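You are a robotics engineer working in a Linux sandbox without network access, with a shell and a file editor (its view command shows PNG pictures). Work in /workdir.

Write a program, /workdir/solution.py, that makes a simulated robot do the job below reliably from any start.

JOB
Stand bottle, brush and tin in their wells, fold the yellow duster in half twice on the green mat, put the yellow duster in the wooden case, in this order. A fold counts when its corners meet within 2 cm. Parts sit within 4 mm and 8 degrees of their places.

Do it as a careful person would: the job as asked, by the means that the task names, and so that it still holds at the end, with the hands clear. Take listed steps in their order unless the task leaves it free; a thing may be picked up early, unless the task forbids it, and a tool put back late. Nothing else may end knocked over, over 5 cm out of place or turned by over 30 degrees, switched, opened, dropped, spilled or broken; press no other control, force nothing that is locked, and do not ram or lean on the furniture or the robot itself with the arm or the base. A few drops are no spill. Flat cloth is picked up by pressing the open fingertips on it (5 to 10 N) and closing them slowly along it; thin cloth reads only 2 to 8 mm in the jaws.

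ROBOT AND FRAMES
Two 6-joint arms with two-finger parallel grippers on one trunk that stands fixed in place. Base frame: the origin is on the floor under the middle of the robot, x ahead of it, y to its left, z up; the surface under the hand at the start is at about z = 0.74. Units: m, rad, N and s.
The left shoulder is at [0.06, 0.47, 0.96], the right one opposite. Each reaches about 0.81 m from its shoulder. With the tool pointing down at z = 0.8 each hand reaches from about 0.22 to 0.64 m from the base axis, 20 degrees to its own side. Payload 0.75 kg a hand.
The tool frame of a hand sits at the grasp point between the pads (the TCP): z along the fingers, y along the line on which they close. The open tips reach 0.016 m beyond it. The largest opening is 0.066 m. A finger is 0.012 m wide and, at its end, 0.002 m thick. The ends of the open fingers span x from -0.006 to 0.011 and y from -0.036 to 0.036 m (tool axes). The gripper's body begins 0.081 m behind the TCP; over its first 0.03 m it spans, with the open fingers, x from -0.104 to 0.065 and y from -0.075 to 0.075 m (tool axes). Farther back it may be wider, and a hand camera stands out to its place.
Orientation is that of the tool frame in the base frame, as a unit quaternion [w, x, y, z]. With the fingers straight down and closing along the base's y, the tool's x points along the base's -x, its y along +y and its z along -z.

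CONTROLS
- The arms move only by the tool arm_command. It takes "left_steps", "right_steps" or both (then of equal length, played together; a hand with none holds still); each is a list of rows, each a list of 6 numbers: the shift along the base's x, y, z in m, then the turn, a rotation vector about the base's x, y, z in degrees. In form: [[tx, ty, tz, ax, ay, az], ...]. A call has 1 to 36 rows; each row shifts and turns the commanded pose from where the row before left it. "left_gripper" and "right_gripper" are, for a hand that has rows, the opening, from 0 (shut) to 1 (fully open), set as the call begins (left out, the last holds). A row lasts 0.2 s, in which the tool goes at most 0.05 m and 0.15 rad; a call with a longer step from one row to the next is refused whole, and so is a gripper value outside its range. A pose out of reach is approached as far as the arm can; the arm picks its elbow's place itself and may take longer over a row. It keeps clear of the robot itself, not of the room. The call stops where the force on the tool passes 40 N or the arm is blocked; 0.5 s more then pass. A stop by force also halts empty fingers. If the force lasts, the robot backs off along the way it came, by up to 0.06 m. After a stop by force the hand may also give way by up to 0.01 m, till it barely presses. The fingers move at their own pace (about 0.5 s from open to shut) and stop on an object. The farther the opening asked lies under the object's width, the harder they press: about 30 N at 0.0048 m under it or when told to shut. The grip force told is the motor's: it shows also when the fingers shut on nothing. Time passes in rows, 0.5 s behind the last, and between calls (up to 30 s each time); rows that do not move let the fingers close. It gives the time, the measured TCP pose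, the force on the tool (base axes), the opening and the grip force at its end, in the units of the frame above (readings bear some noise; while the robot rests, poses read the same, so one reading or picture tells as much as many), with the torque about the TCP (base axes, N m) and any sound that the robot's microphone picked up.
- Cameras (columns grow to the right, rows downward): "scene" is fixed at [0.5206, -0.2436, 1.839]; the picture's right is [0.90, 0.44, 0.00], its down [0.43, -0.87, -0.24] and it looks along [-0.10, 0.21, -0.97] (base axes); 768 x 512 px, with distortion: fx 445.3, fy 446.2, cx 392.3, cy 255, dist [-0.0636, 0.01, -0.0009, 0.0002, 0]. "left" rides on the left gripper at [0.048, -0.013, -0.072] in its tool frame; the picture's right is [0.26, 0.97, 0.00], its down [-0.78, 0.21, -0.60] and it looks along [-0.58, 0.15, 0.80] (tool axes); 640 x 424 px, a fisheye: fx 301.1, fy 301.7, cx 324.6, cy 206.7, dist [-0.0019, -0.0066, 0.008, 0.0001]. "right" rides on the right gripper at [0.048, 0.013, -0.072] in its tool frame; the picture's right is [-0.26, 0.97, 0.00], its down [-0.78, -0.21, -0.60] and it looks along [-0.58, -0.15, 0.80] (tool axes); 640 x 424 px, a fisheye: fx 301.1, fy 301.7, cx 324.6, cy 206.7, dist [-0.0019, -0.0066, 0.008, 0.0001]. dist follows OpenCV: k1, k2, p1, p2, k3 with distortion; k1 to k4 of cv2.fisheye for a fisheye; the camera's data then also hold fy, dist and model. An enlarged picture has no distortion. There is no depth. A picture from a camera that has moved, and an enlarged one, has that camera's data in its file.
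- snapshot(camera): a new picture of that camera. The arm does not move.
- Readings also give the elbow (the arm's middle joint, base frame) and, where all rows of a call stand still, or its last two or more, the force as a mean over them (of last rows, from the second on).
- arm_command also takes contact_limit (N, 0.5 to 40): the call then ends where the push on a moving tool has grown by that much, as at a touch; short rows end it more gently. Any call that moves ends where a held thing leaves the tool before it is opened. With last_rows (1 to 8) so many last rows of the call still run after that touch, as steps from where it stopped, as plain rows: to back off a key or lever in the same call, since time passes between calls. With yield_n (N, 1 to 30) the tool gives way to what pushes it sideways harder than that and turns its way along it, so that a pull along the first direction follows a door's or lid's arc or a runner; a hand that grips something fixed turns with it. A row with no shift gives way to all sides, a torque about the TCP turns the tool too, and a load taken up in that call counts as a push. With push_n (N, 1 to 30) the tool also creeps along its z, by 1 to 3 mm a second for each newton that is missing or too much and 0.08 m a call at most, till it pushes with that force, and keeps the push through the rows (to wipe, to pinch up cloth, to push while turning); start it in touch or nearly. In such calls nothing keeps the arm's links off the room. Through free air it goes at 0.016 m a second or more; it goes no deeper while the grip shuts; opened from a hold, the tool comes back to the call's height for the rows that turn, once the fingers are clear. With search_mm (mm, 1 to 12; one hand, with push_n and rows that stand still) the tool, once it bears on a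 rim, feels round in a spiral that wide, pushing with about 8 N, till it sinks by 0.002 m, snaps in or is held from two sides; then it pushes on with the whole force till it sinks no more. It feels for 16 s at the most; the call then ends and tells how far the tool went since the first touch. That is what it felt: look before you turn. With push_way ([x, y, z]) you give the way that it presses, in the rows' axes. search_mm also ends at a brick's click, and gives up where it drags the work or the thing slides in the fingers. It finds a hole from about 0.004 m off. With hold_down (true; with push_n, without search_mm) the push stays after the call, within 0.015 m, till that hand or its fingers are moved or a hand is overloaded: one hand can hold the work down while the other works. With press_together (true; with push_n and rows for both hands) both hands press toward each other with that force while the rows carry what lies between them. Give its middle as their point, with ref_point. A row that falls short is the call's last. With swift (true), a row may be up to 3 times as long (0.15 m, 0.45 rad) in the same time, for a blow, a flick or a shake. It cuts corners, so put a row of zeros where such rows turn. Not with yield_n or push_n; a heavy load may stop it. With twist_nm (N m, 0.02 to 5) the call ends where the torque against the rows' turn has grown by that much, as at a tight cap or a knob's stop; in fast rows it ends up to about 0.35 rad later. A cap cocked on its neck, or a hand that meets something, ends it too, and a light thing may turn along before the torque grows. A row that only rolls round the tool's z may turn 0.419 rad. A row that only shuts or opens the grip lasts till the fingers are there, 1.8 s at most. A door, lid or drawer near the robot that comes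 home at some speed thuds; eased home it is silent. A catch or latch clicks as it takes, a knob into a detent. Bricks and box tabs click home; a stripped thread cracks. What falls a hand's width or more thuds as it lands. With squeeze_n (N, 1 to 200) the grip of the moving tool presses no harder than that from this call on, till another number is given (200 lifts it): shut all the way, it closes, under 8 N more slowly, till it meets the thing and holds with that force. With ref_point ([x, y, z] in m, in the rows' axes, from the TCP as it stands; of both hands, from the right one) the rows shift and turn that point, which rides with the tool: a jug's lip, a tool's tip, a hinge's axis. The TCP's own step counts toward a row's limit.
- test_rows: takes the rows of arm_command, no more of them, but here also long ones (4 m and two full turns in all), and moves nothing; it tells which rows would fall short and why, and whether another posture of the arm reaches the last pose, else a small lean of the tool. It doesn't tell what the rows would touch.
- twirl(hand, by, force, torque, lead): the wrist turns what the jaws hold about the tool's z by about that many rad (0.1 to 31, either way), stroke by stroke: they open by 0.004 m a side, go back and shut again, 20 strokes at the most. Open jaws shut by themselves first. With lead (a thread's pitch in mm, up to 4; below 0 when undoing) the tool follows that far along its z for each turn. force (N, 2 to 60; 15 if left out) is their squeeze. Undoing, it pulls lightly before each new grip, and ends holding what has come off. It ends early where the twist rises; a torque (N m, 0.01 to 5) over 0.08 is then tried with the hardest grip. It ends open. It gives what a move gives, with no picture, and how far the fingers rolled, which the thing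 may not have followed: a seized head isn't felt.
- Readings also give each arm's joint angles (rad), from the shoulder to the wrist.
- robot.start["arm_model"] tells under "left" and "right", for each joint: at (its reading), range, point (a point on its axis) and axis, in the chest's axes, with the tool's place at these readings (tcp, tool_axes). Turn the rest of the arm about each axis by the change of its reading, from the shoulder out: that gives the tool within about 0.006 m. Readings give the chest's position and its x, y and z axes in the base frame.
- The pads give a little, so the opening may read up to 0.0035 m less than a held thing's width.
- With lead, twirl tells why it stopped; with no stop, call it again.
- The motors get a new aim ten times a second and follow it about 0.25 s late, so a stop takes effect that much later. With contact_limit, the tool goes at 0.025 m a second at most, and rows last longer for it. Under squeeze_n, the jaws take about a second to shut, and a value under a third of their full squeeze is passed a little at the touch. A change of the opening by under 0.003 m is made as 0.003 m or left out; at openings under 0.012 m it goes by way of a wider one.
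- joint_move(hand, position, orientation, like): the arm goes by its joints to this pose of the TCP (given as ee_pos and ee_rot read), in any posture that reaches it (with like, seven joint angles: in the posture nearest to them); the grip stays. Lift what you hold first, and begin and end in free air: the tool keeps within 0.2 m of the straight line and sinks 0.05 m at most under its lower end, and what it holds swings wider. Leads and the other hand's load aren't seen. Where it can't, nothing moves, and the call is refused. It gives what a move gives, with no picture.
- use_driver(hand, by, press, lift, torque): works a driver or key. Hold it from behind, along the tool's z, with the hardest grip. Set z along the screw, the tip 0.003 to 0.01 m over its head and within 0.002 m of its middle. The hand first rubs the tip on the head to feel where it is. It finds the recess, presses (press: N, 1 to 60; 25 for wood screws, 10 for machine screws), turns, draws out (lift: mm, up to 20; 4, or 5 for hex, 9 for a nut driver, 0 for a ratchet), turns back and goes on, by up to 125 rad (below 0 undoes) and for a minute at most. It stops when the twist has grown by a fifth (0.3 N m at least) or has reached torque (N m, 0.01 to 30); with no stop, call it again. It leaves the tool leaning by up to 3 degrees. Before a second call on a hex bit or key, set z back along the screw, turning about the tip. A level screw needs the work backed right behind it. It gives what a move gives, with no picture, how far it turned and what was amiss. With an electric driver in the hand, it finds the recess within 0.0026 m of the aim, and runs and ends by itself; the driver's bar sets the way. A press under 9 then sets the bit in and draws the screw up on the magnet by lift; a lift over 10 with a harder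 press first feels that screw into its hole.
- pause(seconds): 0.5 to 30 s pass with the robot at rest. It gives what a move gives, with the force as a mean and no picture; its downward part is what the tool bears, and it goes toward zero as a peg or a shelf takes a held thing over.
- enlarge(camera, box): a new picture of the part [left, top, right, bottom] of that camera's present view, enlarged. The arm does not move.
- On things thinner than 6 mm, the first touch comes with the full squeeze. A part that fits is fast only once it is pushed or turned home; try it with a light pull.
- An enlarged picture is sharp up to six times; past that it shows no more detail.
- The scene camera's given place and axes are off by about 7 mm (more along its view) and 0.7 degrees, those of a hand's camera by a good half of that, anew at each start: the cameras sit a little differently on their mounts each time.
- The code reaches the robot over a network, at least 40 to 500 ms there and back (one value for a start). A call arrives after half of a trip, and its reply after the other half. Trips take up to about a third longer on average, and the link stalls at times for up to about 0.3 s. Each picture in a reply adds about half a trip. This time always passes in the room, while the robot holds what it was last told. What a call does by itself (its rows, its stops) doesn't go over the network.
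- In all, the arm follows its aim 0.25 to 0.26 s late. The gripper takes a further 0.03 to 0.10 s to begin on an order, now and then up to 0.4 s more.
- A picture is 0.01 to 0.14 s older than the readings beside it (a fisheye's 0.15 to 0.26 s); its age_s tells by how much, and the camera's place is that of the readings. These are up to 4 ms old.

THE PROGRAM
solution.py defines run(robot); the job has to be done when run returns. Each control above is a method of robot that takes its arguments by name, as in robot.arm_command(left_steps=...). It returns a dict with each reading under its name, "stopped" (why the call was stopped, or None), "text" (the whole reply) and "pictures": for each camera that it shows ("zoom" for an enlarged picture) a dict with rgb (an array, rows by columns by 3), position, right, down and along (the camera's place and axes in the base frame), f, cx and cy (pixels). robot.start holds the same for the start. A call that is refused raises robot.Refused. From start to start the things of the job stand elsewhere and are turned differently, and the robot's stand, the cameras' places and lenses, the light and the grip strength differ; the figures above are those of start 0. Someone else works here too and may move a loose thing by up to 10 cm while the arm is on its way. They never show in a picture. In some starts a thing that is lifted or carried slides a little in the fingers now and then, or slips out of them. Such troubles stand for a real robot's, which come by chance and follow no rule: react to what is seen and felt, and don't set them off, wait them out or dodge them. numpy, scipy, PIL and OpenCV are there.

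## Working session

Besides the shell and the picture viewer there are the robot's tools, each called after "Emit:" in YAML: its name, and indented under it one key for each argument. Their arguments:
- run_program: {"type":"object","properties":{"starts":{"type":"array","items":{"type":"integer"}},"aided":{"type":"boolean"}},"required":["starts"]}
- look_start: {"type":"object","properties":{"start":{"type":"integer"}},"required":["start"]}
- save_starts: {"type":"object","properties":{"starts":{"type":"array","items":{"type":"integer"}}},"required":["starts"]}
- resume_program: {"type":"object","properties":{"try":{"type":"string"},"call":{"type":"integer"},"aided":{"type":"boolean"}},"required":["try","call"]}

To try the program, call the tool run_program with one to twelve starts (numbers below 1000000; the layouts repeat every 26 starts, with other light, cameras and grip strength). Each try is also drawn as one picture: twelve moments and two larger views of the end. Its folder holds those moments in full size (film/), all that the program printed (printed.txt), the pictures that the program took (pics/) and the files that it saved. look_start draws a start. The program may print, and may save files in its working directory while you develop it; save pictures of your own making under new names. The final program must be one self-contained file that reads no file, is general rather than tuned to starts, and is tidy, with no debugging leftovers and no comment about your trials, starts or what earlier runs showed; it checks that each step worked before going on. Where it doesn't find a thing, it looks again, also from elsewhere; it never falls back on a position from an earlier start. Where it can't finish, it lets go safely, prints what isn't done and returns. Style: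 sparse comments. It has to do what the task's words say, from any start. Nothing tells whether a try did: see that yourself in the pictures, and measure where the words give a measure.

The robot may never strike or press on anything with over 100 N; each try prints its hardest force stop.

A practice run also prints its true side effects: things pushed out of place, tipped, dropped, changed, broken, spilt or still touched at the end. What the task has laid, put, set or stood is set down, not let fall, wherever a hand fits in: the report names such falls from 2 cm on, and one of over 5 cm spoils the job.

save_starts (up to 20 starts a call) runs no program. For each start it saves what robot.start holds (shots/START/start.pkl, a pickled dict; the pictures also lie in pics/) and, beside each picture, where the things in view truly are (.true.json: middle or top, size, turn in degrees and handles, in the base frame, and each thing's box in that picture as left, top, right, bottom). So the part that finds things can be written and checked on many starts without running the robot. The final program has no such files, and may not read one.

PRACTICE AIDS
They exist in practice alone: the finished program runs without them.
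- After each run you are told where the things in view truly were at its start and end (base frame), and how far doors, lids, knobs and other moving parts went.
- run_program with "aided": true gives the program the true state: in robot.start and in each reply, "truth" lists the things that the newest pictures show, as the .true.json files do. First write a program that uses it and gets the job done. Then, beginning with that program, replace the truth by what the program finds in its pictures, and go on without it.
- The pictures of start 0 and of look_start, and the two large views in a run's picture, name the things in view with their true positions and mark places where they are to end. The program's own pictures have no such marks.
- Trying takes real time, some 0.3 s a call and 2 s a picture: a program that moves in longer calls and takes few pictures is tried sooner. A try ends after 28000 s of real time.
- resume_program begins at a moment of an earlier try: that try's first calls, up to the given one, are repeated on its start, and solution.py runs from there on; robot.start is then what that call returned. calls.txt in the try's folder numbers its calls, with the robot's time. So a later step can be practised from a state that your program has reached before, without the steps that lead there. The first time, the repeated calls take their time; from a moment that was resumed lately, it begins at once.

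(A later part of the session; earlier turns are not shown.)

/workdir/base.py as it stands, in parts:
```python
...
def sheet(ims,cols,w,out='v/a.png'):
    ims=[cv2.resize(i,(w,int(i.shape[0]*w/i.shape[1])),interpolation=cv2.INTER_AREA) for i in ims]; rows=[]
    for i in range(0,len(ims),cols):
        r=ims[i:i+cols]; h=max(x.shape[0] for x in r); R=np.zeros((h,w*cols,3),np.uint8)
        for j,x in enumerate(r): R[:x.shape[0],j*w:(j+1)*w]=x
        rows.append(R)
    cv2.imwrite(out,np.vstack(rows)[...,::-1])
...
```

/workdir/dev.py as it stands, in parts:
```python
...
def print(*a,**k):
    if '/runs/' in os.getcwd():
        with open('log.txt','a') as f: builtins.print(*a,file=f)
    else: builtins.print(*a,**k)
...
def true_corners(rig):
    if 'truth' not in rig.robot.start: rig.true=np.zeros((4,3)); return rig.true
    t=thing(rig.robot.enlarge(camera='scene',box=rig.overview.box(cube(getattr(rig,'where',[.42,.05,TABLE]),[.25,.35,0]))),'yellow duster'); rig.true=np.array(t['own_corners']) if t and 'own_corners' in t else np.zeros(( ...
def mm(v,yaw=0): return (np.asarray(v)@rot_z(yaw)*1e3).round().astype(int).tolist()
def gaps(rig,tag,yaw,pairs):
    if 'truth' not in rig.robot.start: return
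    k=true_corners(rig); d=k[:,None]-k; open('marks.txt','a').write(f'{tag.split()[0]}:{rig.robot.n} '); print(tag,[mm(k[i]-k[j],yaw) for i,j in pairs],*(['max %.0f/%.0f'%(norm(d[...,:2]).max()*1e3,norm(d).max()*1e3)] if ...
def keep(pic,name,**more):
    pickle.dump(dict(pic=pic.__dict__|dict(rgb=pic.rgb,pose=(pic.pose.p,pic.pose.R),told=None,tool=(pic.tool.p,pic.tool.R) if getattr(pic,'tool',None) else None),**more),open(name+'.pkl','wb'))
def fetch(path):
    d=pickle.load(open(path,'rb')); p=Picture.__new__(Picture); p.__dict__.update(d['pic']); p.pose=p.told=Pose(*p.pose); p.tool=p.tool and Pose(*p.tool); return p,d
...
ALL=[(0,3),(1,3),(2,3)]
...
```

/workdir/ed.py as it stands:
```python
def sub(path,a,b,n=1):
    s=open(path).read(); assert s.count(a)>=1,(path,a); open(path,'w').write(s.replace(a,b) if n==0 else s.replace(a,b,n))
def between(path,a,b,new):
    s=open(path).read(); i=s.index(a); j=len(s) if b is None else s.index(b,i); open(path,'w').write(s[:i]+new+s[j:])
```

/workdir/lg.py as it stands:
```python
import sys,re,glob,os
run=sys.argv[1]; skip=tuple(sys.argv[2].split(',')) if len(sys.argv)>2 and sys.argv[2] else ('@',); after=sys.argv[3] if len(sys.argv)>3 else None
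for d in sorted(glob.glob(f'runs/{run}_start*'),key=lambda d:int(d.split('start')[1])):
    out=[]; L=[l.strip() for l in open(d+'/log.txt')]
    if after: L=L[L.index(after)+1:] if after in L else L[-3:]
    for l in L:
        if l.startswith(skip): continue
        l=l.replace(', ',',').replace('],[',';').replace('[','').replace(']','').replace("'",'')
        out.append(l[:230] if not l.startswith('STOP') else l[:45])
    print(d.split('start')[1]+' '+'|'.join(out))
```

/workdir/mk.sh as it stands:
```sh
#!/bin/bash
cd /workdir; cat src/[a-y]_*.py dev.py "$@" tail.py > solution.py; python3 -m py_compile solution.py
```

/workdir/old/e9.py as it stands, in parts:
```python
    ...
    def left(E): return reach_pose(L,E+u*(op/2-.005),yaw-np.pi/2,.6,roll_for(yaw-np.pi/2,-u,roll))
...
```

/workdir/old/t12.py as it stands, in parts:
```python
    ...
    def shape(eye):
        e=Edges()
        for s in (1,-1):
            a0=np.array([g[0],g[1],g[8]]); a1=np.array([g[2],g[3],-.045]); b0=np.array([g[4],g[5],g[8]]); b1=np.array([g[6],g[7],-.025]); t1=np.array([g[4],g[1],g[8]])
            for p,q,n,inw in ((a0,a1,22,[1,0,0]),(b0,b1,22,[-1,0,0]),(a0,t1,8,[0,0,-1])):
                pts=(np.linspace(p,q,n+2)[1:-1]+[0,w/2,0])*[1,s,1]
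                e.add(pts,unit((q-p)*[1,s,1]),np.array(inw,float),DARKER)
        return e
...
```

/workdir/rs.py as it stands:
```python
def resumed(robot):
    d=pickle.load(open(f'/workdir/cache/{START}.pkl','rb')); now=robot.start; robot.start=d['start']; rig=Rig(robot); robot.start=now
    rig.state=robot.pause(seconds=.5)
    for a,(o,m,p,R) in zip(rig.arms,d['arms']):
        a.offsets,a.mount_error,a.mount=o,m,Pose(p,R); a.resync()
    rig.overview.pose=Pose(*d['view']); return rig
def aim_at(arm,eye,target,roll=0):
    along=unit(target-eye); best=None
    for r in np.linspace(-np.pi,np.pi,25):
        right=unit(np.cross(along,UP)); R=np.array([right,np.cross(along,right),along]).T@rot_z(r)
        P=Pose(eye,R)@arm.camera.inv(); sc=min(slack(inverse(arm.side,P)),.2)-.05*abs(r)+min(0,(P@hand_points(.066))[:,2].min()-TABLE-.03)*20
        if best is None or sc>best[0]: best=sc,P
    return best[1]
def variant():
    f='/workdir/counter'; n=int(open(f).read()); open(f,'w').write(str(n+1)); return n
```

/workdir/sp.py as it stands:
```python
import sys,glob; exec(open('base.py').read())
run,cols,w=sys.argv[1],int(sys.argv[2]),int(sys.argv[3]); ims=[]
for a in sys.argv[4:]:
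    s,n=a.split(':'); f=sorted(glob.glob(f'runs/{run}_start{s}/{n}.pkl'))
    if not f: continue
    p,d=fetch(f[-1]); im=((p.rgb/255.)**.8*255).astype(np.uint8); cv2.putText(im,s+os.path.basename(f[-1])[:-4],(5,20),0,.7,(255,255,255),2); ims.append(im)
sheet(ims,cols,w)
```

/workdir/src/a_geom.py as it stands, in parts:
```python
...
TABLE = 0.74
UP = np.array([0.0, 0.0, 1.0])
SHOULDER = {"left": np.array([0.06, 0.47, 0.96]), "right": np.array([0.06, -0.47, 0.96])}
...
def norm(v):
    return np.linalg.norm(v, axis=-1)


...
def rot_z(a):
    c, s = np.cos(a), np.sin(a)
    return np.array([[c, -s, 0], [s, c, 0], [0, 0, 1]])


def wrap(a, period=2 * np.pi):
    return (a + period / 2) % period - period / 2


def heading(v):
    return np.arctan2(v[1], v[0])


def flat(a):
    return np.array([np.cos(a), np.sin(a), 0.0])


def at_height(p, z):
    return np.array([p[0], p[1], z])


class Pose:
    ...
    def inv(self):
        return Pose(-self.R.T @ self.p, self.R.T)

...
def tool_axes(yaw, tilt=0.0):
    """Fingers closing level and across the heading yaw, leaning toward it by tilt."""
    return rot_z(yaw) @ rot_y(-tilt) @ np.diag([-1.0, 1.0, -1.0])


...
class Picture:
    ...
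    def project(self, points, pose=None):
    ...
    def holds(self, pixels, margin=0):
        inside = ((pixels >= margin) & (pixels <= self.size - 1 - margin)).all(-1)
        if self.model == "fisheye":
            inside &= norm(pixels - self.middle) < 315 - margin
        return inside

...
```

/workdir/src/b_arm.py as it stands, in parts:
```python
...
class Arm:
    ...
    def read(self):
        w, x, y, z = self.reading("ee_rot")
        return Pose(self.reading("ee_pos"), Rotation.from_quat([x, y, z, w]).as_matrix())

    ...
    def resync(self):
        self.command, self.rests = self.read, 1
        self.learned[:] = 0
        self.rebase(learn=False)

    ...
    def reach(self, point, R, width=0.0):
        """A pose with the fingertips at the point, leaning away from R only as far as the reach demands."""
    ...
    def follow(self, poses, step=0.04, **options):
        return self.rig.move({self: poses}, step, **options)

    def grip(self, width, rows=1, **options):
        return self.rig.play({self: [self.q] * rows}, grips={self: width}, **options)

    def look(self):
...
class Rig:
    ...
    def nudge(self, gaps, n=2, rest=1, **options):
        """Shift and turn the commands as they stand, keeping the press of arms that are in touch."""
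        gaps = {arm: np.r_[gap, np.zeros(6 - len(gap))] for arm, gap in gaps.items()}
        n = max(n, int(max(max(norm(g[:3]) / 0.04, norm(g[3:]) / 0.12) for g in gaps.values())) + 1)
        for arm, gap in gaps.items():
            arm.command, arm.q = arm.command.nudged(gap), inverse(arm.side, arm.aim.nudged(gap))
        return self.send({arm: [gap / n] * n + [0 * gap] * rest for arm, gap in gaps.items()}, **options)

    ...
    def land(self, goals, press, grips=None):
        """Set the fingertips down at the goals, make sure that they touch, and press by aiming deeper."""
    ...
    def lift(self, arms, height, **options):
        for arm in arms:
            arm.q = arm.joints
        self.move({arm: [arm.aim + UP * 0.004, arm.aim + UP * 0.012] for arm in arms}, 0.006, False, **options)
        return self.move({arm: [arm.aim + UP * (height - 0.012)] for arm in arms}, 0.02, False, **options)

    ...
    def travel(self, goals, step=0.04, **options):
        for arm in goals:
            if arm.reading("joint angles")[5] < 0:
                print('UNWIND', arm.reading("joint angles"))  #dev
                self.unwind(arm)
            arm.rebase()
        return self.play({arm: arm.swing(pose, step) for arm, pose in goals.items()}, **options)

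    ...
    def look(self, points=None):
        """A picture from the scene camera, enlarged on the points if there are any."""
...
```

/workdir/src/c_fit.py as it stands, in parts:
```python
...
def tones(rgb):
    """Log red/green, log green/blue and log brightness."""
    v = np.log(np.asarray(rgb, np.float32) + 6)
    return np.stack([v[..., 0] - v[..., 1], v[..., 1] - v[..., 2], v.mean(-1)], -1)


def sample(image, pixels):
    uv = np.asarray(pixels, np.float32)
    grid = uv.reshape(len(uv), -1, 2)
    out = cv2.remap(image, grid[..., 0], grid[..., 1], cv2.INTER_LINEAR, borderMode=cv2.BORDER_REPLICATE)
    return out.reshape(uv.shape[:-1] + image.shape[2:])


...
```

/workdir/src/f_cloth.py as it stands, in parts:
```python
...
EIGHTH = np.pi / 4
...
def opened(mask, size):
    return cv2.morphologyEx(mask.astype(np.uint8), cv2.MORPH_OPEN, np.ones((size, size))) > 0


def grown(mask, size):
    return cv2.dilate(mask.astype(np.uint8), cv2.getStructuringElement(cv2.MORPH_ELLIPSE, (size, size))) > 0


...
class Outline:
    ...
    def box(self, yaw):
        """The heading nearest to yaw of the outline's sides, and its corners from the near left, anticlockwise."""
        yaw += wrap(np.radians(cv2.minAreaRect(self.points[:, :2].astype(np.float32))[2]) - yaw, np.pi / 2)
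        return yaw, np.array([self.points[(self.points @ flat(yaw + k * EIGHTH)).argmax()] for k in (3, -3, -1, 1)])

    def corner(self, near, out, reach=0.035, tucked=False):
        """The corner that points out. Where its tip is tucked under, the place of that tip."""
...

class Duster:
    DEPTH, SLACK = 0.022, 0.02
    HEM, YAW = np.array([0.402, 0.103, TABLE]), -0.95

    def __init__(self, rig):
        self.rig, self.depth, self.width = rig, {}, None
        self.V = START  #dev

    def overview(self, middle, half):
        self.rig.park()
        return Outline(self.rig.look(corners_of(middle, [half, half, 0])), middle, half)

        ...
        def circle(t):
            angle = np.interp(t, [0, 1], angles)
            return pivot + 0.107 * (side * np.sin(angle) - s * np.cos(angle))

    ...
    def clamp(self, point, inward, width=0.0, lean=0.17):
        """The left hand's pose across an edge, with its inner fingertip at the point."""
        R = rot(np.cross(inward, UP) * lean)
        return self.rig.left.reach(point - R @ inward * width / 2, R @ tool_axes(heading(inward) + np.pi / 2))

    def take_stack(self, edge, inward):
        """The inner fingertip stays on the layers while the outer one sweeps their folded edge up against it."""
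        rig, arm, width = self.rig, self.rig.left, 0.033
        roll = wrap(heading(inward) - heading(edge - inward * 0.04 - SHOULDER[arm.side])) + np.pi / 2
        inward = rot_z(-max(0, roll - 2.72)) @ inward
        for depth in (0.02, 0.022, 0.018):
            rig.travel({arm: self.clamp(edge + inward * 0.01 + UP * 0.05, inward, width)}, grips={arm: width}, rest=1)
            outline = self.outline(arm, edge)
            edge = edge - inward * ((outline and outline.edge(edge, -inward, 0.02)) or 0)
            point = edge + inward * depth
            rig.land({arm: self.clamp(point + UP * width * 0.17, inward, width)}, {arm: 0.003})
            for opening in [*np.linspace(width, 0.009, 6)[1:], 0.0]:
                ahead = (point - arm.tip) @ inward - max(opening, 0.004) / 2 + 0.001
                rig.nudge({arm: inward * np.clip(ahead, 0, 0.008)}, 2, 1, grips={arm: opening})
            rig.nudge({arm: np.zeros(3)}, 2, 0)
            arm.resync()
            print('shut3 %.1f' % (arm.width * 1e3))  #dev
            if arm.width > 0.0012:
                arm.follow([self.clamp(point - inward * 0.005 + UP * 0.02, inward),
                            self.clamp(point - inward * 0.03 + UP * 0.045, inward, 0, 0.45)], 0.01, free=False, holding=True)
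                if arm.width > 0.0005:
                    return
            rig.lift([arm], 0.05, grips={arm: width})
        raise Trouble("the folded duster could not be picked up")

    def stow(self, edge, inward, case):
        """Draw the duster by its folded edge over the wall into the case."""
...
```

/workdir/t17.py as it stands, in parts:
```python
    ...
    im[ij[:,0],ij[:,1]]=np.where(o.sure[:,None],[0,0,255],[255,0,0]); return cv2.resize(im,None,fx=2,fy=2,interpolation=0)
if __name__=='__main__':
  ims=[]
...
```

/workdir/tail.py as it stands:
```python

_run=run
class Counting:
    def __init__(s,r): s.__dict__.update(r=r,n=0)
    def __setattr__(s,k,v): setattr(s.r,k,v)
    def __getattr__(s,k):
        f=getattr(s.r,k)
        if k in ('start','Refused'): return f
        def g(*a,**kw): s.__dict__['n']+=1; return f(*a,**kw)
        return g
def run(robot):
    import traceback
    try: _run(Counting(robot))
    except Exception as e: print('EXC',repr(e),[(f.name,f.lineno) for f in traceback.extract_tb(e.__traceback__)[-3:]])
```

Emit:
resume_program:
  try: "127_start13"
  call: 239
  aided: true

```text
start 13: the program ran to its end; ended at 514 s after 33 calls; force stops 2, the hardest at 40 N; side effects: none; picture: runs/128_start13/film.png
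truly, at the start (base frame, m): fluid bottle middle [0.661, 0.303, 0.782], turned -94.0 degrees; record brush middle [0.467, 0.367, 0.759], turned -27.0 degrees; putty tin middle [0.346, 0.286, 0.757], turned -169.0 degrees; yellow duster middle [0.499, -0.167, 0.74], its own corners [[0.367, -0.018, 0.741], [0.369, -0.307, 0.741], [0.622, -0.31, 0.741], [0.62, -0.021, 0.743]], 100% lying open; green mat top [0.435, 0.02, 0.74], turned 90.0 degrees; wooden case top [0.496, 0.16, 0.745], turned -90.0 degrees; wooden case middle [0.525, 0.16, 0.755], turned -90.0 degrees
truly, at the end (base frame, m): fluid bottle middle [0.502, 0.581, 0.787], turned 113.0 degrees; record brush middle [0.498, 0.51, 0.764], turned -92.0 degrees; putty tin middle [0.495, 0.435, 0.762], turned 175.0 degrees; yellow duster middle [0.363, 0.501, 0.76], its own corners [[0.317, 0.601, 0.746], [0.31, 0.6, 0.751], [0.302, 0.588, 0.757], [0.404, 0.395, 0.761]], 24% lying open; green mat top [0.435, 0.02, 0.74], turned 90.0 degrees; wooden case top [0.371, 0.515, 0.745], turned -93.0 degrees; wooden case middle [0.4, 0.514, 0.755], turned -93.0 degrees; switch spacer middle [0.475, -0.682, 0.807], turned -90.0 degrees; switch spacer middle [0.475, -0.618, 0.807], turned -90.0 degrees; green wafer middle [0.475, -0.65, 0.795], turned -90.0 degrees; switch spacer middle [0.475, -0.618, 0.783], turned -90.0 degrees; selector base middle [0.475, -0.65, 0.8], turned -90.0 degrees; new wafer middle [0.45, -0.845, 0.765], turned -90.0 degrees; scrap tray middle [0.49, -0.45, 0.752], turned -90.0 degrees; scale plate middle [0.545, -0.845, 0.764], turned -90.0 degrees; parking board middle [0.55, -0.845, 0.751], turned -90.0 degrees
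```

```bash
cd /workdir; cat runs/128_start13/log.txt; python3 sp.py 128 4 400 13:a0 13:a1 13:a2 13:a3 13:a4 13:a5 13:a6
```

```text
MAT [[13, -2, 3], [2, 14, 6], [-6, 11, 7]] max 23/23
line [26, 54]
astride 0.00 0.30
land ['0.4>0.3 F10']
STOP row 1 (left hand): the force on the tool passed its limit at 40 N (the readings
scoop ['1:4.4']
shut [[-8, 3, 4], [-11, -6, 7], [-2, -2, 15]] max 13/15
[[-21, 3, 4], [-25, -6, 7], [-15, -2, 15], [-14, 0, 0]]
up [[-9, 4, 40], [-12, -3, 45], [-2, 2, 51]] max 12/51
laid [[-194, -106, 4], [-190, -112, 9], [-187, -105, 16]] max 221/221
CASE [[-201, -98, -15], [-200, -105, -10], [-187, -112, -4]] max 226/226
```

View /workdir/v/a.png

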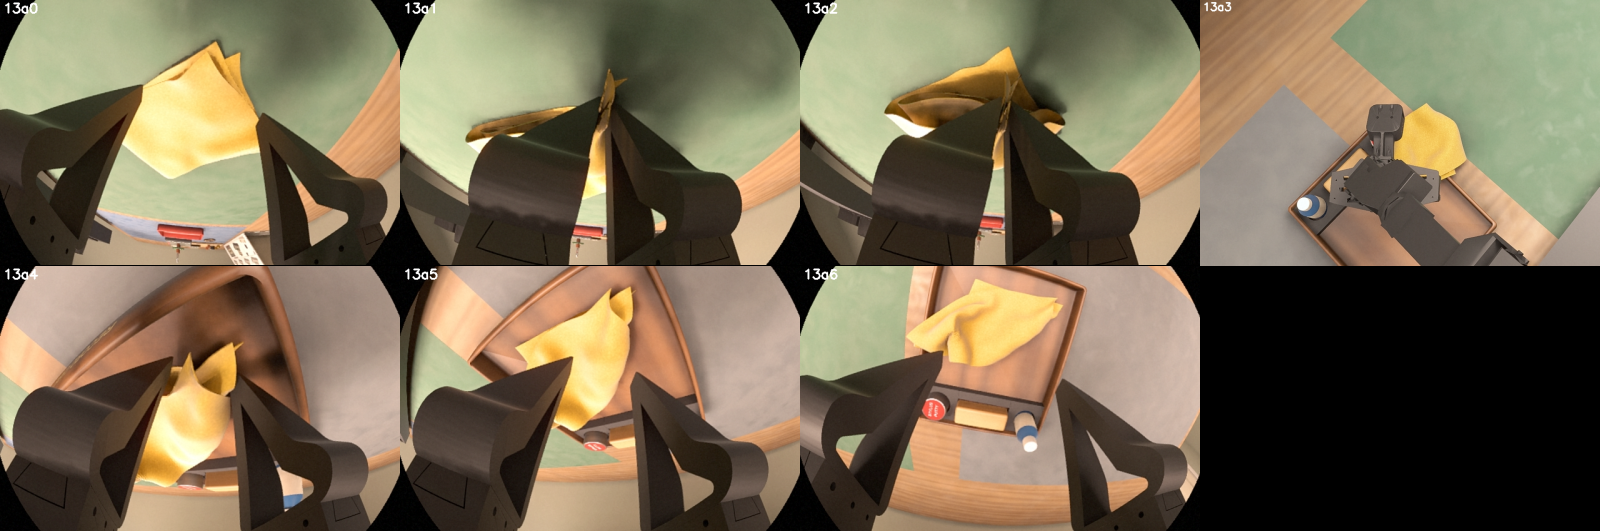

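```bash
cd /workdir; cat > x2.py <<'E'
def prelude(robot):
    rig = resumed(robot); d = Duster(rig); k = true_corners(rig); case = Pose([.4, .514, TABLE], rot_z(-.05))
    o = d.overview(at_height(k.mean(0), TABLE) - [0, .09, 0], .16); yaw, c = o.box(.62)
    edge = (c[0] + c[1]) / 2
    return rig, d, case, edge - flat(yaw) * (o.edge(edge, -flat(yaw), 0.02) or 0), flat(yaw), c
def G(rig, tag, yaw, name=None):
    rig.where = rig.left.tip * [1, 1, 0] + UP * TABLE
    gaps(rig, tag, yaw, ALL); print('   D', mm(rig.true[3] - rig.left.tip, yaw), '%.1f' % (rig.left.width * 1e3))
    if name: keep(rig.left.look(), name)
def run(robot):
    rig, d, case, edge, inward, c = prelude(robot); arm = rig.left; width = .033; yaw = heading(inward)
    roll = wrap(heading(inward) - heading(edge - inward * 0.04 - SHOULDER[arm.side])) + np.pi / 2
    inward = rot_z(-max(0, roll - 2.72)) @ inward; print('turn', roll - 2.72)
    rig.travel({arm: d.clamp(edge + inward * 0.01 + UP * 0.05, inward, width)}, grips={arm: width}, rest=1)
    outline = d.outline(arm, edge)
    edge = edge - inward * ((outline and outline.edge(edge, -inward, 0.02)) or 0)
    point = edge + inward * .02
    rig.land({arm: d.clamp(point + UP * width * 0.17, inward, width)}, {arm: 0.003}); G(rig, 'landed', yaw, 'a0')
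    for opening in [*np.linspace(width, 0.009, 6)[1:], 0.0]:
        ahead = (point - arm.tip) @ inward - max(opening, 0.004) / 2 + 0.001
        rig.nudge({arm: inward * np.clip(ahead, 0, 0.008)}, 2, 1, grips={arm: opening})
    rig.nudge({arm: np.zeros(3)}, 2, 0); arm.resync(); G(rig, 'shut', yaw, 'a1')
    arm.follow([d.clamp(point - inward * 0.005 + UP * 0.02, inward), d.clamp(point - inward * 0.03 + UP * 0.045, inward, 0, 0.45)], 0.01, free=False, holding=True)
    G(rig, 'up', yaw, 'a2')
    way, middle = case.R[:, 1], case @ [-0.037, 0, 0]
    route = [(-0.22, 0.05, 0.45), (-0.12, 0.06, 0.45), (0.0, 0.06, 0.45), (0.045, 0.045, 0.35), (0.056, 0.016, 0.2)]
    for i, (ahead, high, lean) in enumerate(route):
        arm.follow([d.clamp(middle + way * ahead + UP * high, -way, 0, lean)], 0.015, holding=True, rest=1); G(rig, f'r{i}', heading(-way), f'a{i+3}')
    arm.grip(0.018, 5); G(rig, 'open', heading(-way))
    arm.follow([arm.aim + UP * 0.02, arm.aim + UP * 0.09], 0.01); G(rig, 'CASE', heading(-way), 'a8')
E
./mk.sh rs.py x2.py
```

```text
(no output)
```

Emit:
resume_program:
  try: "127_start13"
  call: 239
  aided: true

```text
start 13: the program ran to its end; ended at 525 s after 44 calls; force stops 0; side effects: none; picture: runs/129_start13/film.png
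truly, at the start (base frame, m): fluid bottle middle [0.661, 0.303, 0.782], turned -94.0 degrees; record brush middle [0.467, 0.367, 0.759], turned -27.0 degrees; putty tin middle [0.346, 0.286, 0.757], turned -169.0 degrees; yellow duster middle [0.499, -0.167, 0.74], its own corners [[0.367, -0.018, 0.741], [0.369, -0.307, 0.741], [0.622, -0.31, 0.741], [0.62, -0.021, 0.743]], 100% lying open; green mat top [0.435, 0.02, 0.74], turned 90.0 degrees; wooden case top [0.496, 0.16, 0.745], turned -90.0 degrees; wooden case middle [0.525, 0.16, 0.755], turned -90.0 degrees
truly, at the end (base frame, m): fluid bottle middle [0.502, 0.581, 0.787], turned 113.0 degrees; record brush middle [0.498, 0.51, 0.764], turned -92.0 degrees; putty tin middle [0.495, 0.435, 0.762], turned 175.0 degrees; yellow duster middle [0.374, 0.504, 0.748], its own corners [[0.424, 0.42, 0.751], [0.437, 0.432, 0.753], [0.442, 0.453, 0.754], [0.428, 0.439, 0.746]], 30% lying open; green mat top [0.435, 0.02, 0.74], turned 90.0 degrees; wooden case top [0.371, 0.515, 0.745], turned -93.0 degrees; wooden case middle [0.4, 0.514, 0.755], turned -93.0 degrees; switch spacer middle [0.475, -0.682, 0.807], turned -90.0 degrees; switch spacer middle [0.475, -0.618, 0.807], turned -90.0 degrees; green wafer middle [0.475, -0.65, 0.795], turned -90.0 degrees; switch spacer middle [0.475, -0.618, 0.783], turned -90.0 degrees; selector base middle [0.475, -0.65, 0.8], turned -90.0 degrees; new wafer middle [0.45, -0.845, 0.765], turned -90.0 degrees; scrap tray middle [0.49, -0.45, 0.752], turned -90.0 degrees; scale plate middle [0.545, -0.845, 0.764], turned -90.0 degrees; parking board middle [0.55, -0.845, 0.751], turned -90.0 degrees
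```

```bash
cd /workdir; paste -sd' ' runs/129_start13/log.txt | sed -E 's/ (landed|shut|up|r[0-9]|open|CASE) /\n\1 /g'; python3 sp.py 129 5 320 13:a{0,1,2,3,4,5,6,7,8}
```

```text
turn 0.34364308117240183 land ['1.0>0.8 F11']
landed [[13, -2, 3], [2, 14, 6], [-6, 11, 7]] max 23/23    D [133, 48, 0] 33.2
shut [[17, -5, 4], [7, 11, 7], [-4, 9, 8]] max 25/25    D [121, 53, 0] 1.7
up [[16, -6, 3], [7, 10, 6], [-8, 11, 8]] max 30/30    D [120, 44, -45] 1.7
r0 [[18, 2, 4], [2, 12, 6], [-11, 7, 8]] max 30/30    D [85, 88, -48] 1.7
r1 [[17, -3, 4], [5, 10, 5], [-9, 10, 8]] max 30/30    D [103, 68, -57] 1.7
r2 [[0, -1, 23], [0, 12, 12], [-12, 13, -1]] max 19/30    D [99, 69, -45] 1.7
r3 [[19, -3, 5], [7, 10, 7], [-14, 13, 8]] max 37/37    D [119, 68, -39] 1.7
r4 [[19, -3, 5], [7, 9, 7], [-15, 13, 8]] max 38/38    D [129, 68, -11] 1.7
open [[19, -3, 5], [7, 9, 7], [-15, 13, 8]] max 38/38    D [129, 69, -8] 17.6
CASE [[19, -3, 5], [7, 9, 7], [-15, 13, 8]] max 38/38    D [130, 68, -99] 17.6
```

View /workdir/v/a.png

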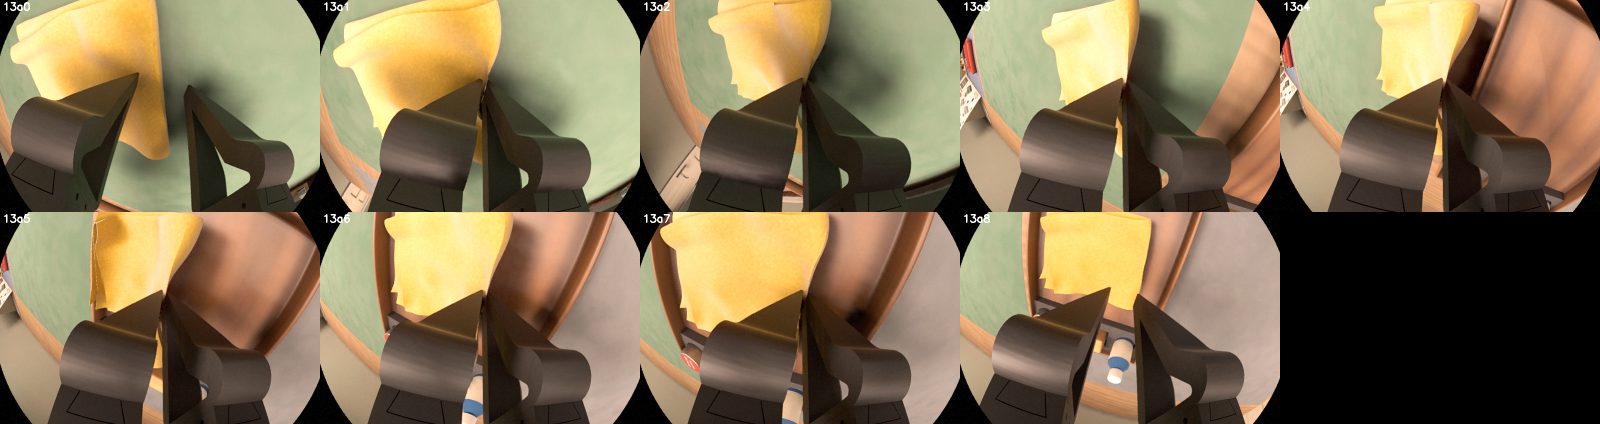

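```bash
cd /workdir; python3 - <<'E'
s=open('x2.py').read()
open('xp.py','w').write(s[:s.index('def run(')])
E
cat > x3.py <<'E'
def push(d, point, by, yaw, press=.0015):
    rig, arm = d.rig, d.rig.left
    pose = arm.reach(point + UP * 0.001, tool_axes(yaw))
    rig.travel({arm: pose + UP * 0.04}, grips={arm: 0})
    rig.land({arm: pose}, {arm: press})
    goal = arm.tip + by
    for _ in range(3):
        left = (goal - arm.tip) * [1, 1, 0]
        if norm(left) > 0.002:
            rig.nudge({arm: left}, int(norm(left) / 0.004) + 1)
    rig.lift([arm], 0.035)
def run(robot):
    rig, d, case, edge, inward, c = prelude(robot); arm = rig.left; yaw = heading(inward); R = rot_z(yaw)
    k = rig.true
    for at, by in [((-30,-30),(12,0)), ((-100,-25),(-12,0)), ((-30,-30),(0,-12)), ((-30,-30),(0,12)), ((-25,-90),(0,-12)), ((-30,-30),(-12,0)), ((-30,-30),(9,9))]:
        push(d, at_height(k[2], TABLE) + R @ np.r_[at, 0] / 1e3, R @ np.r_[by, 0] / 1e3, yaw - 3 * EIGHTH)
        new = true_corners(rig); print('PUSH', at, by, mm((new - k)[[3,0,1,2]], yaw)); k = new
    gaps(rig, 'MAT', yaw, ALL)
    o = d.overview(at_height(k.mean(0), TABLE) - [0, .09, 0], .16); yaw, c = o.box(.62); edge = (c[0] + c[1]) / 2; inward = flat(yaw)
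    edge = edge - inward * (o.edge(edge, -inward, 0.02) or 0)
    d.stow(edge, inward, case); keep(arm.look(), 'a0')
E
python3 - <<'E'
from ed import *
s=open('src/f_cloth.py').read()
s=s.replace("rig, arm, width = self.rig, self.rig.left, 0.033","rig, arm, width = self.rig, self.rig.left, 0.043").replace("for depth in (0.02, 0.022, 0.018):","for depth in (0.029, 0.026, 0.022):").replace("self.clamp(point + UP * width * 0.17, inward, width)}, {arm: 0.003})","self.clamp(point + UP * width * 0.13, inward, width, 0.13)}, {arm: 0.003})")
open('src/f_cloth.py','w').write(s)
E
./mk.sh rs.py xp.py x3.py
```

```text
(no output)
```

Emit:
resume_program:
  try: "127_start13"
  call: 239
  aided: true

```text
start 13: the program ran to its end; ended at 638 s after 103 calls; force stops 0; side effects: none; picture: runs/130_start13/film.png
truly, at the start (base frame, m): fluid bottle middle [0.661, 0.303, 0.782], turned -94.0 degrees; record brush middle [0.467, 0.367, 0.759], turned -27.0 degrees; putty tin middle [0.346, 0.286, 0.757], turned -169.0 degrees; yellow duster middle [0.499, -0.167, 0.74], its own corners [[0.367, -0.018, 0.741], [0.369, -0.307, 0.741], [0.622, -0.31, 0.741], [0.62, -0.021, 0.743]], 100% lying open; green mat top [0.435, 0.02, 0.74], turned 90.0 degrees; wooden case top [0.496, 0.16, 0.745], turned -90.0 degrees; wooden case middle [0.525, 0.16, 0.755], turned -90.0 degrees
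truly, at the end (base frame, m): fluid bottle middle [0.502, 0.581, 0.787], turned 113.0 degrees; record brush middle [0.498, 0.51, 0.764], turned -92.0 degrees; putty tin middle [0.495, 0.435, 0.762], turned 175.0 degrees; yellow duster middle [0.39, 0.514, 0.748], its own corners [[0.452, 0.439, 0.749], [0.462, 0.451, 0.753], [0.459, 0.466, 0.753], [0.448, 0.451, 0.746]], 29% lying open; green mat top [0.435, 0.02, 0.74], turned 90.0 degrees; wooden case top [0.371, 0.515, 0.745], turned -93.0 degrees; wooden case middle [0.4, 0.514, 0.755], turned -93.0 degrees; switch spacer middle [0.475, -0.682, 0.807], turned -90.0 degrees; switch spacer middle [0.475, -0.618, 0.807], turned -90.0 degrees; green wafer middle [0.475, -0.65, 0.795], turned -90.0 degrees; switch spacer middle [0.475, -0.618, 0.783], turned -90.0 degrees; selector base middle [0.475, -0.65, 0.8], turned -90.0 degrees; new wafer middle [0.45, -0.845, 0.765], turned -90.0 degrees; scrap tray middle [0.49, -0.45, 0.752], turned -90.0 degrees; scale plate middle [0.545, -0.845, 0.764], turned -90.0 degrees; parking board middle [0.55, -0.845, 0.751], turned -90.0 degrees
```

```bash
cd /workdir; python3 lg.py 130 | tr '|' '\n' | paste -sd' ' | sed -E 's/ (PUSH|MAT|CASE) /\n\1 /g'
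```

```text
13 land 3.1>3.0 F6
PUSH (-30,-30) (12,0) 0,0,0;1,1,0;6,2,2;11,1,0 land 3.0>2.9 F7
PUSH (-100,-25) (-12,0) -9,6,0;-10,7,0;-15,7,0;-15,6,0 land 3.0>2.8 F8
PUSH (-30,-30) (0,-12) 0,0,0;0,0,0;1,-6,2;5,-9,-1 land 2.7>2.5 F9
PUSH (-30,-30) (0,12) -3,12,0;-3,13,0;-3,14,-1;-5,14,0 land 3.1>2.8 F7
PUSH (-25,-90) (0,-12) 0,-2,0;1,-4,0;3,-8,3;6,-10,0 land 2.8>2.6 F6
PUSH (-30,-30) (-12,0) 0,0,0;-3,1,1;-9,0,-1;-10,0,-2 land 2.6>2.3 F8
PUSH (-30,-30) (9,9) 5,5,0;8,7,0;7,8,0;8,10,1
MAT 14,1,4;0,11,11;2,1,5 max 17/18 land 3.4>0.7 F7 land 0.7>0.6 F10 shut3 7.8
CASE 12,5,3;-1,14,7;-16,10,7 max 28/28
```

```bash
cd /workdir; cat > v1.py <<'E'
exec(open('base.py').read())
import sys
def patch(p,k,yaw,z,cell=.0004,half=.05):
    n=int(half/cell); g=np.mgrid[-n:n,-n:n].transpose(1,2,0)*cell
    c=at_height(k.mean(0),z)-(flat(yaw)+flat(yaw+np.pi/2))*.015
    pts=c+g[...,1:]*flat(yaw)-g[...,:1]*flat(yaw+np.pi/2)
    uv=p.project(pts.reshape(-1,3)).reshape(2*n,2*n,2).astype(np.float32)
    im=cv2.remap(p.rgb,uv[...,0],uv[...,1],cv2.INTER_CUBIC)
    L=np.log(im.astype(np.float32).sum(2)+10); hp=cv2.GaussianBlur(L,(0,0),1.5)-cv2.GaussianBlur(L,(0,0),8)
    e=np.clip(128+hp*2500,0,255).astype(np.uint8)[...,None].repeat(3,2)
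    for i,col in zip((3,0,1,2),[(0,0,255),(0,200,0),(255,0,255),(255,0,0)]):
        q=(k[i]-c)@rot_z(yaw)/cell; cv2.circle(e,(int(n+q[0]),int(n-q[1])),3,col,-1)
    return np.vstack([im,e])
if __name__=='__main__':
    ims=[]
    for name in sys.argv[1].split(','):
      for s in [7,8,10,13,14,24,30,35]:
        p,d=fetch(f'runs/127_start{s}/{name}.pkl'); k=d['true']
        yaw=Pose(*d['case']).yaw-np.pi/2 if 'case' in d else .62
        ims.append(patch(p,k,yaw,TABLE+(.009 if 'case' in d else .004)))
    sheet(ims,8,200)
E
grep -n "def \|^class " src/a_geom.py | sed -n 1,60p | tr '\n' ' '; python3 v1.py mat,case0
```

```text
15:class Trouble(Exception): 21:def unit(v): 25:def norm(v): 29:def rot(v): 33:def rotvec(R): 37:def rot_y(a): 42:def rot_z(a): 47:def wrap(a, period=2 * np.pi): 51:def heading(v): 55:def flat(a): 59:def at_height(p, z): 63:class Pose: 64:    def __init__(self, p=(0, 0, 0), R=np.eye(3)): 67:    def __matmul__(self, other): 72:    def __add__(self, shift): 75:    def __sub__(self, shift): 78:    def inv(self): 81:    def nudged(self, x): 84:    def gap(self, other): 87:    def toward(self, other, t): 91:    def yaw(self): 95:    def lean(self): 99:def tool_axes(yaw, tilt=0.0): 104:def forward(side, q): 113:def inverse(side, pose): 124:class Picture: 125:    def __init__(self, data): 136:    def project(self, points, pose=None): 153:    def rays(self, pixels): 163:    def on_plane(self, pixels, z): 167:    def holds(self, pixels, margin=0): 173:    def box(self, points, margin=0): 
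```

View /workdir/v/a.png

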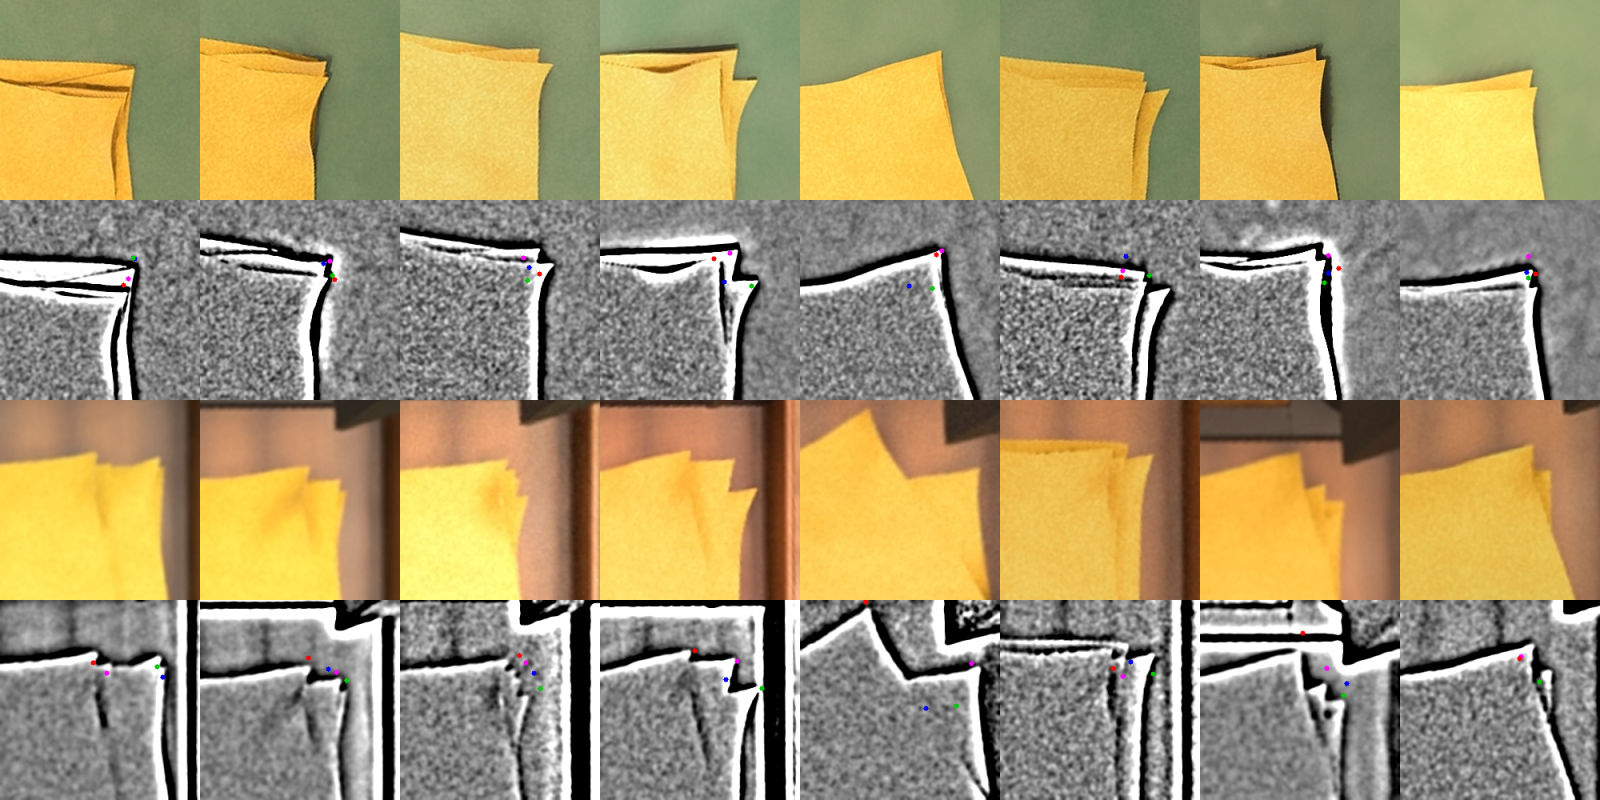

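```bash
cd /workdir; ls runs/*/top*.pkl 2>/dev/null | cut -d/ -f2 | cut -d_ -f1 | uniq -c; for r in 091 093 122 123 125; do echo $r $(cat runs/${r}_start*/log.txt runs/${r}_start*/printed.txt 2>/dev/null| grep -E '^MAT' | grep -oE 'max [0-9]+' | cut -c5- | tr '\n' ' '); done; ls runs/123_start2 runs/122_start2 | tr '\n' ' '; sed -n '/^class TopView/,/^class /p' src/*.py | head -20; sed -n '/^def tones/,/^$/p;/^def sample/,/^$/p' src/*.py
```

```text
     32 081
     24 122
     12 123
091 20 37 20 15 18 33 18 21 21 24 16 20
093 24 153 12 10 25 12 11 20 27 33
122 27 14 14 17 12 10 21 14 12 16 32 17
123 15 15 17 17 12 9 11 20 15 11 18 14
125 18 10 11
runs/122_start2: before20.pkl before3.pkl belowl.pkl belowr.pkl calls.txt case.pkl e2.pkl film film.png held.pkl in.pkl iron.pkl log.txt marks.txt mat.pkl pics printed.txt solution.py tgt.pkl top.pkl topz.pkl up20.pkl up3.pkl  runs/123_start2: before20.pkl before3.pkl belowl.pkl belowr.pkl calls.txt case.pkl e2.pkl film film.png hang.pkl held.pkl in.pkl iron.pkl log.txt marks.txt mat.pkl pics printed.txt shut3.pkl solution.py tgt.pkl top.pkl up20.pkl class TopView:
    """A picture redrawn on a level plane; rows run along x, columns along y."""

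    def __init__(self, pic, low, high, z, cell):
        self.low, self.z, self.cell = np.array(low[:2], float), z, cell
        x, y = np.meshgrid(np.arange(low[0], high[0], cell), np.arange(low[1], high[1], cell), indexing="ij")
        self.points = np.stack([x, y, 0 * x + z], -1)
        self.pixels = pic.project(self.points)
        self.seen = pic.holds(self.pixels) & ((self.points - pic.pose.p) @ pic.pose.R[:, 2] > 0)
        self.rgb = sample(pic.rgb, self.pixels)

    def point(self, column, row):
        return np.r_[self.low + self.cell * np.array([row, column]), self.z]


def case_guesses(pic):
    view = TopView(pic, [0.1, -0.5], [0.9, 0.75], TABLE + INSERT_TOP, 0.004)
    red, warm, _ = tones(cv2.GaussianBlur(view.rgb, (0, 0), 0.7)).transpose(2, 0, 1)
    green = np.clip((0.1 - red) / 0.12, 0, 1)
    wood = np.clip((red + warm - 0.42) / 0.2, 0, 1) * np.clip((red - 0.15) / 0.1, 0, 1)
def tones(rgb):
    """Log red/green, log green/blue and log brightness."""
    v = np.log(np.asarray(rgb, np.float32) + 6)
    return np.stack([v[..., 0] - v[..., 1], v[..., 1] - v[..., 2], v.mean(-1)], -1)

def sample(image, pixels):
    uv = np.asarray(pixels, np.float32)
    grid = uv.reshape(len(uv), -1, 2)
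    out = cv2.remap(image, grid[..., 0], grid[..., 1], cv2.INTER_LINEAR, borderMode=cv2.BORDER_REPLICATE)
    return out.reshape(uv.shape[:-1] + image.shape[2:])
```

```bash
cd /workdir; cat > v2.py <<'E'
__name__='x'; exec(open('v1.py').read())
ims=[]
for f in sorted(glob.glob('runs/123_*/top.pkl'))+sorted(glob.glob('runs/122_*/top.pkl'))[:4]:
    p,d=fetch(f); ims.append(patch(p,d['true'],heading(d['s']),TABLE+.004))
sheet(ims,8,200)
E
python3 v2.py
```

```text
(no output)
```

View /workdir/v/a.png

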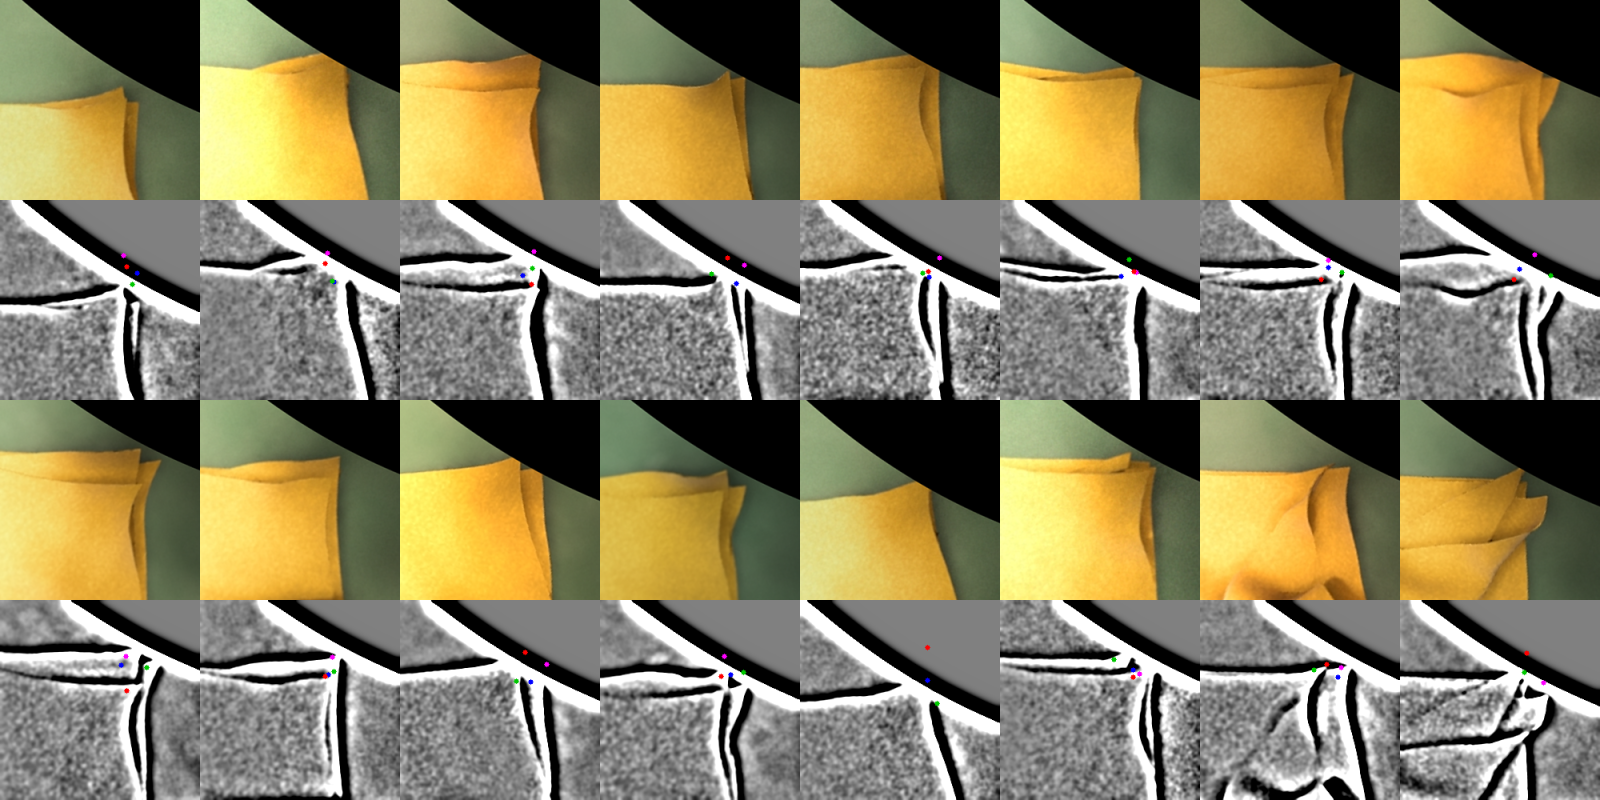

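```bash
cd /workdir; python3 - <<'E'
s=open('src/f_cloth.py').read()
new='''def stacked_tips(pic, corner):
    """The top layer's tip and the two outermost tips of the stack, in the frame of its open corner, or None."""
    cell, side = 0.0005, 31
    grid = (np.mgrid[-170:90, -170:90, 0:1][..., 0] * cell).transpose(1, 2, 0)
    pixels = pic.project(corner @ grid)
    _, warm, light = tones(sample(pic.rgb, pixels)).transpose(2, 0, 1)
    seen = pic.holds(pixels) & (sample(pic.hidden, pixels) == 0) & (light > 2.8)
    warm = cv2.GaussianBlur(warm, (0, 0), 1)
    if seen.mean() < 0.5:
        return None
    ground, yellow = np.percentile(warm[seen], [25, 85])
    labels = cv2.connectedComponents(opened(seen & (warm > (ground + yellow) / 2), 3).astype(np.uint8))[1]
    cloth = labels == np.bincount(labels.ravel(), labels.ravel() > 0).argmax()
    inner = ~grown(~cloth, 9)
    if yellow - ground < 0.15 or inner.mean() < 0.1:
        return None
    lines = np.abs(cv2.GaussianBlur(light, (0, 0), 1.8) - cv2.GaussianBlur(light, (0, 0), 3.6))
    marks = ~inner & seen | inner & (lines > max(7 * np.median(lines[inner]), 0.006))
    free = cloth & (cv2.boxFilter(marks.astype(np.float32), -1, (side, side), anchor=(side - 1, side - 1)) < 0.004)
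    labels = cv2.connectedComponents(free.astype(np.uint8))[1]
    top = labels == np.bincount(labels.ravel(), labels.ravel() > 0).argmax()
    stacked_tips.dbg = sample(pic.rgb, pixels), marks, top  #dev
    if not free.any():
        return None
    tips = [grid[mask][(grid[mask] @ flat(angle)).argmax()] for mask, angle in ((top, EIGHTH), (cloth, 0.35), (cloth, 1.22))]
    return np.array(tips) + [[0.004, 0.004, 0], [0, 0, 0], [0, 0, 0]]


class Duster:'''
s=s.replace('class Duster:',new)
open('src/f_cloth.py','w').write(s)
E
cat > v3.py <<'E'
exec(open('base.py').read())
import sys
def show(p,k,corner,label):
    t=stacked_tips(p,corner)
    if t is None: print(label,'None'); return np.zeros((260,260,3),np.uint8)
    rgb,marks,top=stacked_tips.dbg; im=rgb.copy(); im[marks&(rgb[...,0]>rgb[...,2]*1.7)]=im[marks&(rgb[...,0]>rgb[...,2]*1.7)]*[.8,.6,1]; im[top]=im[top]*[.85,1,1]
    im=np.ascontiguousarray(im.transpose(1,0,2)[::-1]); px=lambda q:(int(q[0]/.0005+170),int(259-(q[1]/.0005+170)))
    for q,c in zip(t,[(255,0,0),(0,0,255),(0,0,255)]): cv2.circle(im,px(q),4,c,1)
    k=corner.inv()@k; P,Q=[k[(k[:,:2]@flat(a)[:2]).argmax()] for a in (.35,1.22)]
    e=np.r_[(t[1]-t[0])[:2],(t[2]-t[0])[:2]]*1e3; tr=np.r_[(P-k[2])[:2],(Q-k[2])[:2]]*1e3
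    cv2.putText(im,label,(3,14),0,.5,(255,255,255),1); cv2.putText(im,'%d,%d %d,%d'%tuple(e.round()),(3,232),0,.55,(0,0,0),1); cv2.putText(im,'%d,%d %d,%d'%tuple(tr.round()),(3,252),0,.55,(0,0,160),1)
    show.err.append(np.abs(e-tr).max()); return im
show.err=[]
if __name__=='__main__':
  ims=[]
  for f in sorted(glob.glob('runs/127_*/case[01].pkl'))+sorted(glob.glob('runs/127_*/mat.pkl'))[:10]:
    p,d=fetch(f); k=d['true']; yaw=Pose(*d['case']).yaw-np.pi/2 if 'case' in d else .62
    if getattr(p,'hidden',None) is None: p.hidden=np.zeros(p.rgb.shape[:2],np.uint8)
    ims.append(show(p,k,Pose(at_height(k.mean(0),TABLE+(.009 if 'case' in d else .004)),rot_z(yaw)),f[14:-4]))
  sheet(ims,8,200); print(np.round(show.err))
E
python3 v3.py
```

```text
[ 1. 13. 30. 42. 56. 48.  6.  5. 44. 30.  5. 51.  3.  3.  4.  4.  2.  1. 37. 28. 19.  4.  6.  7.  4. 12. 22.  3.  7.  2.  2.  3.]
```

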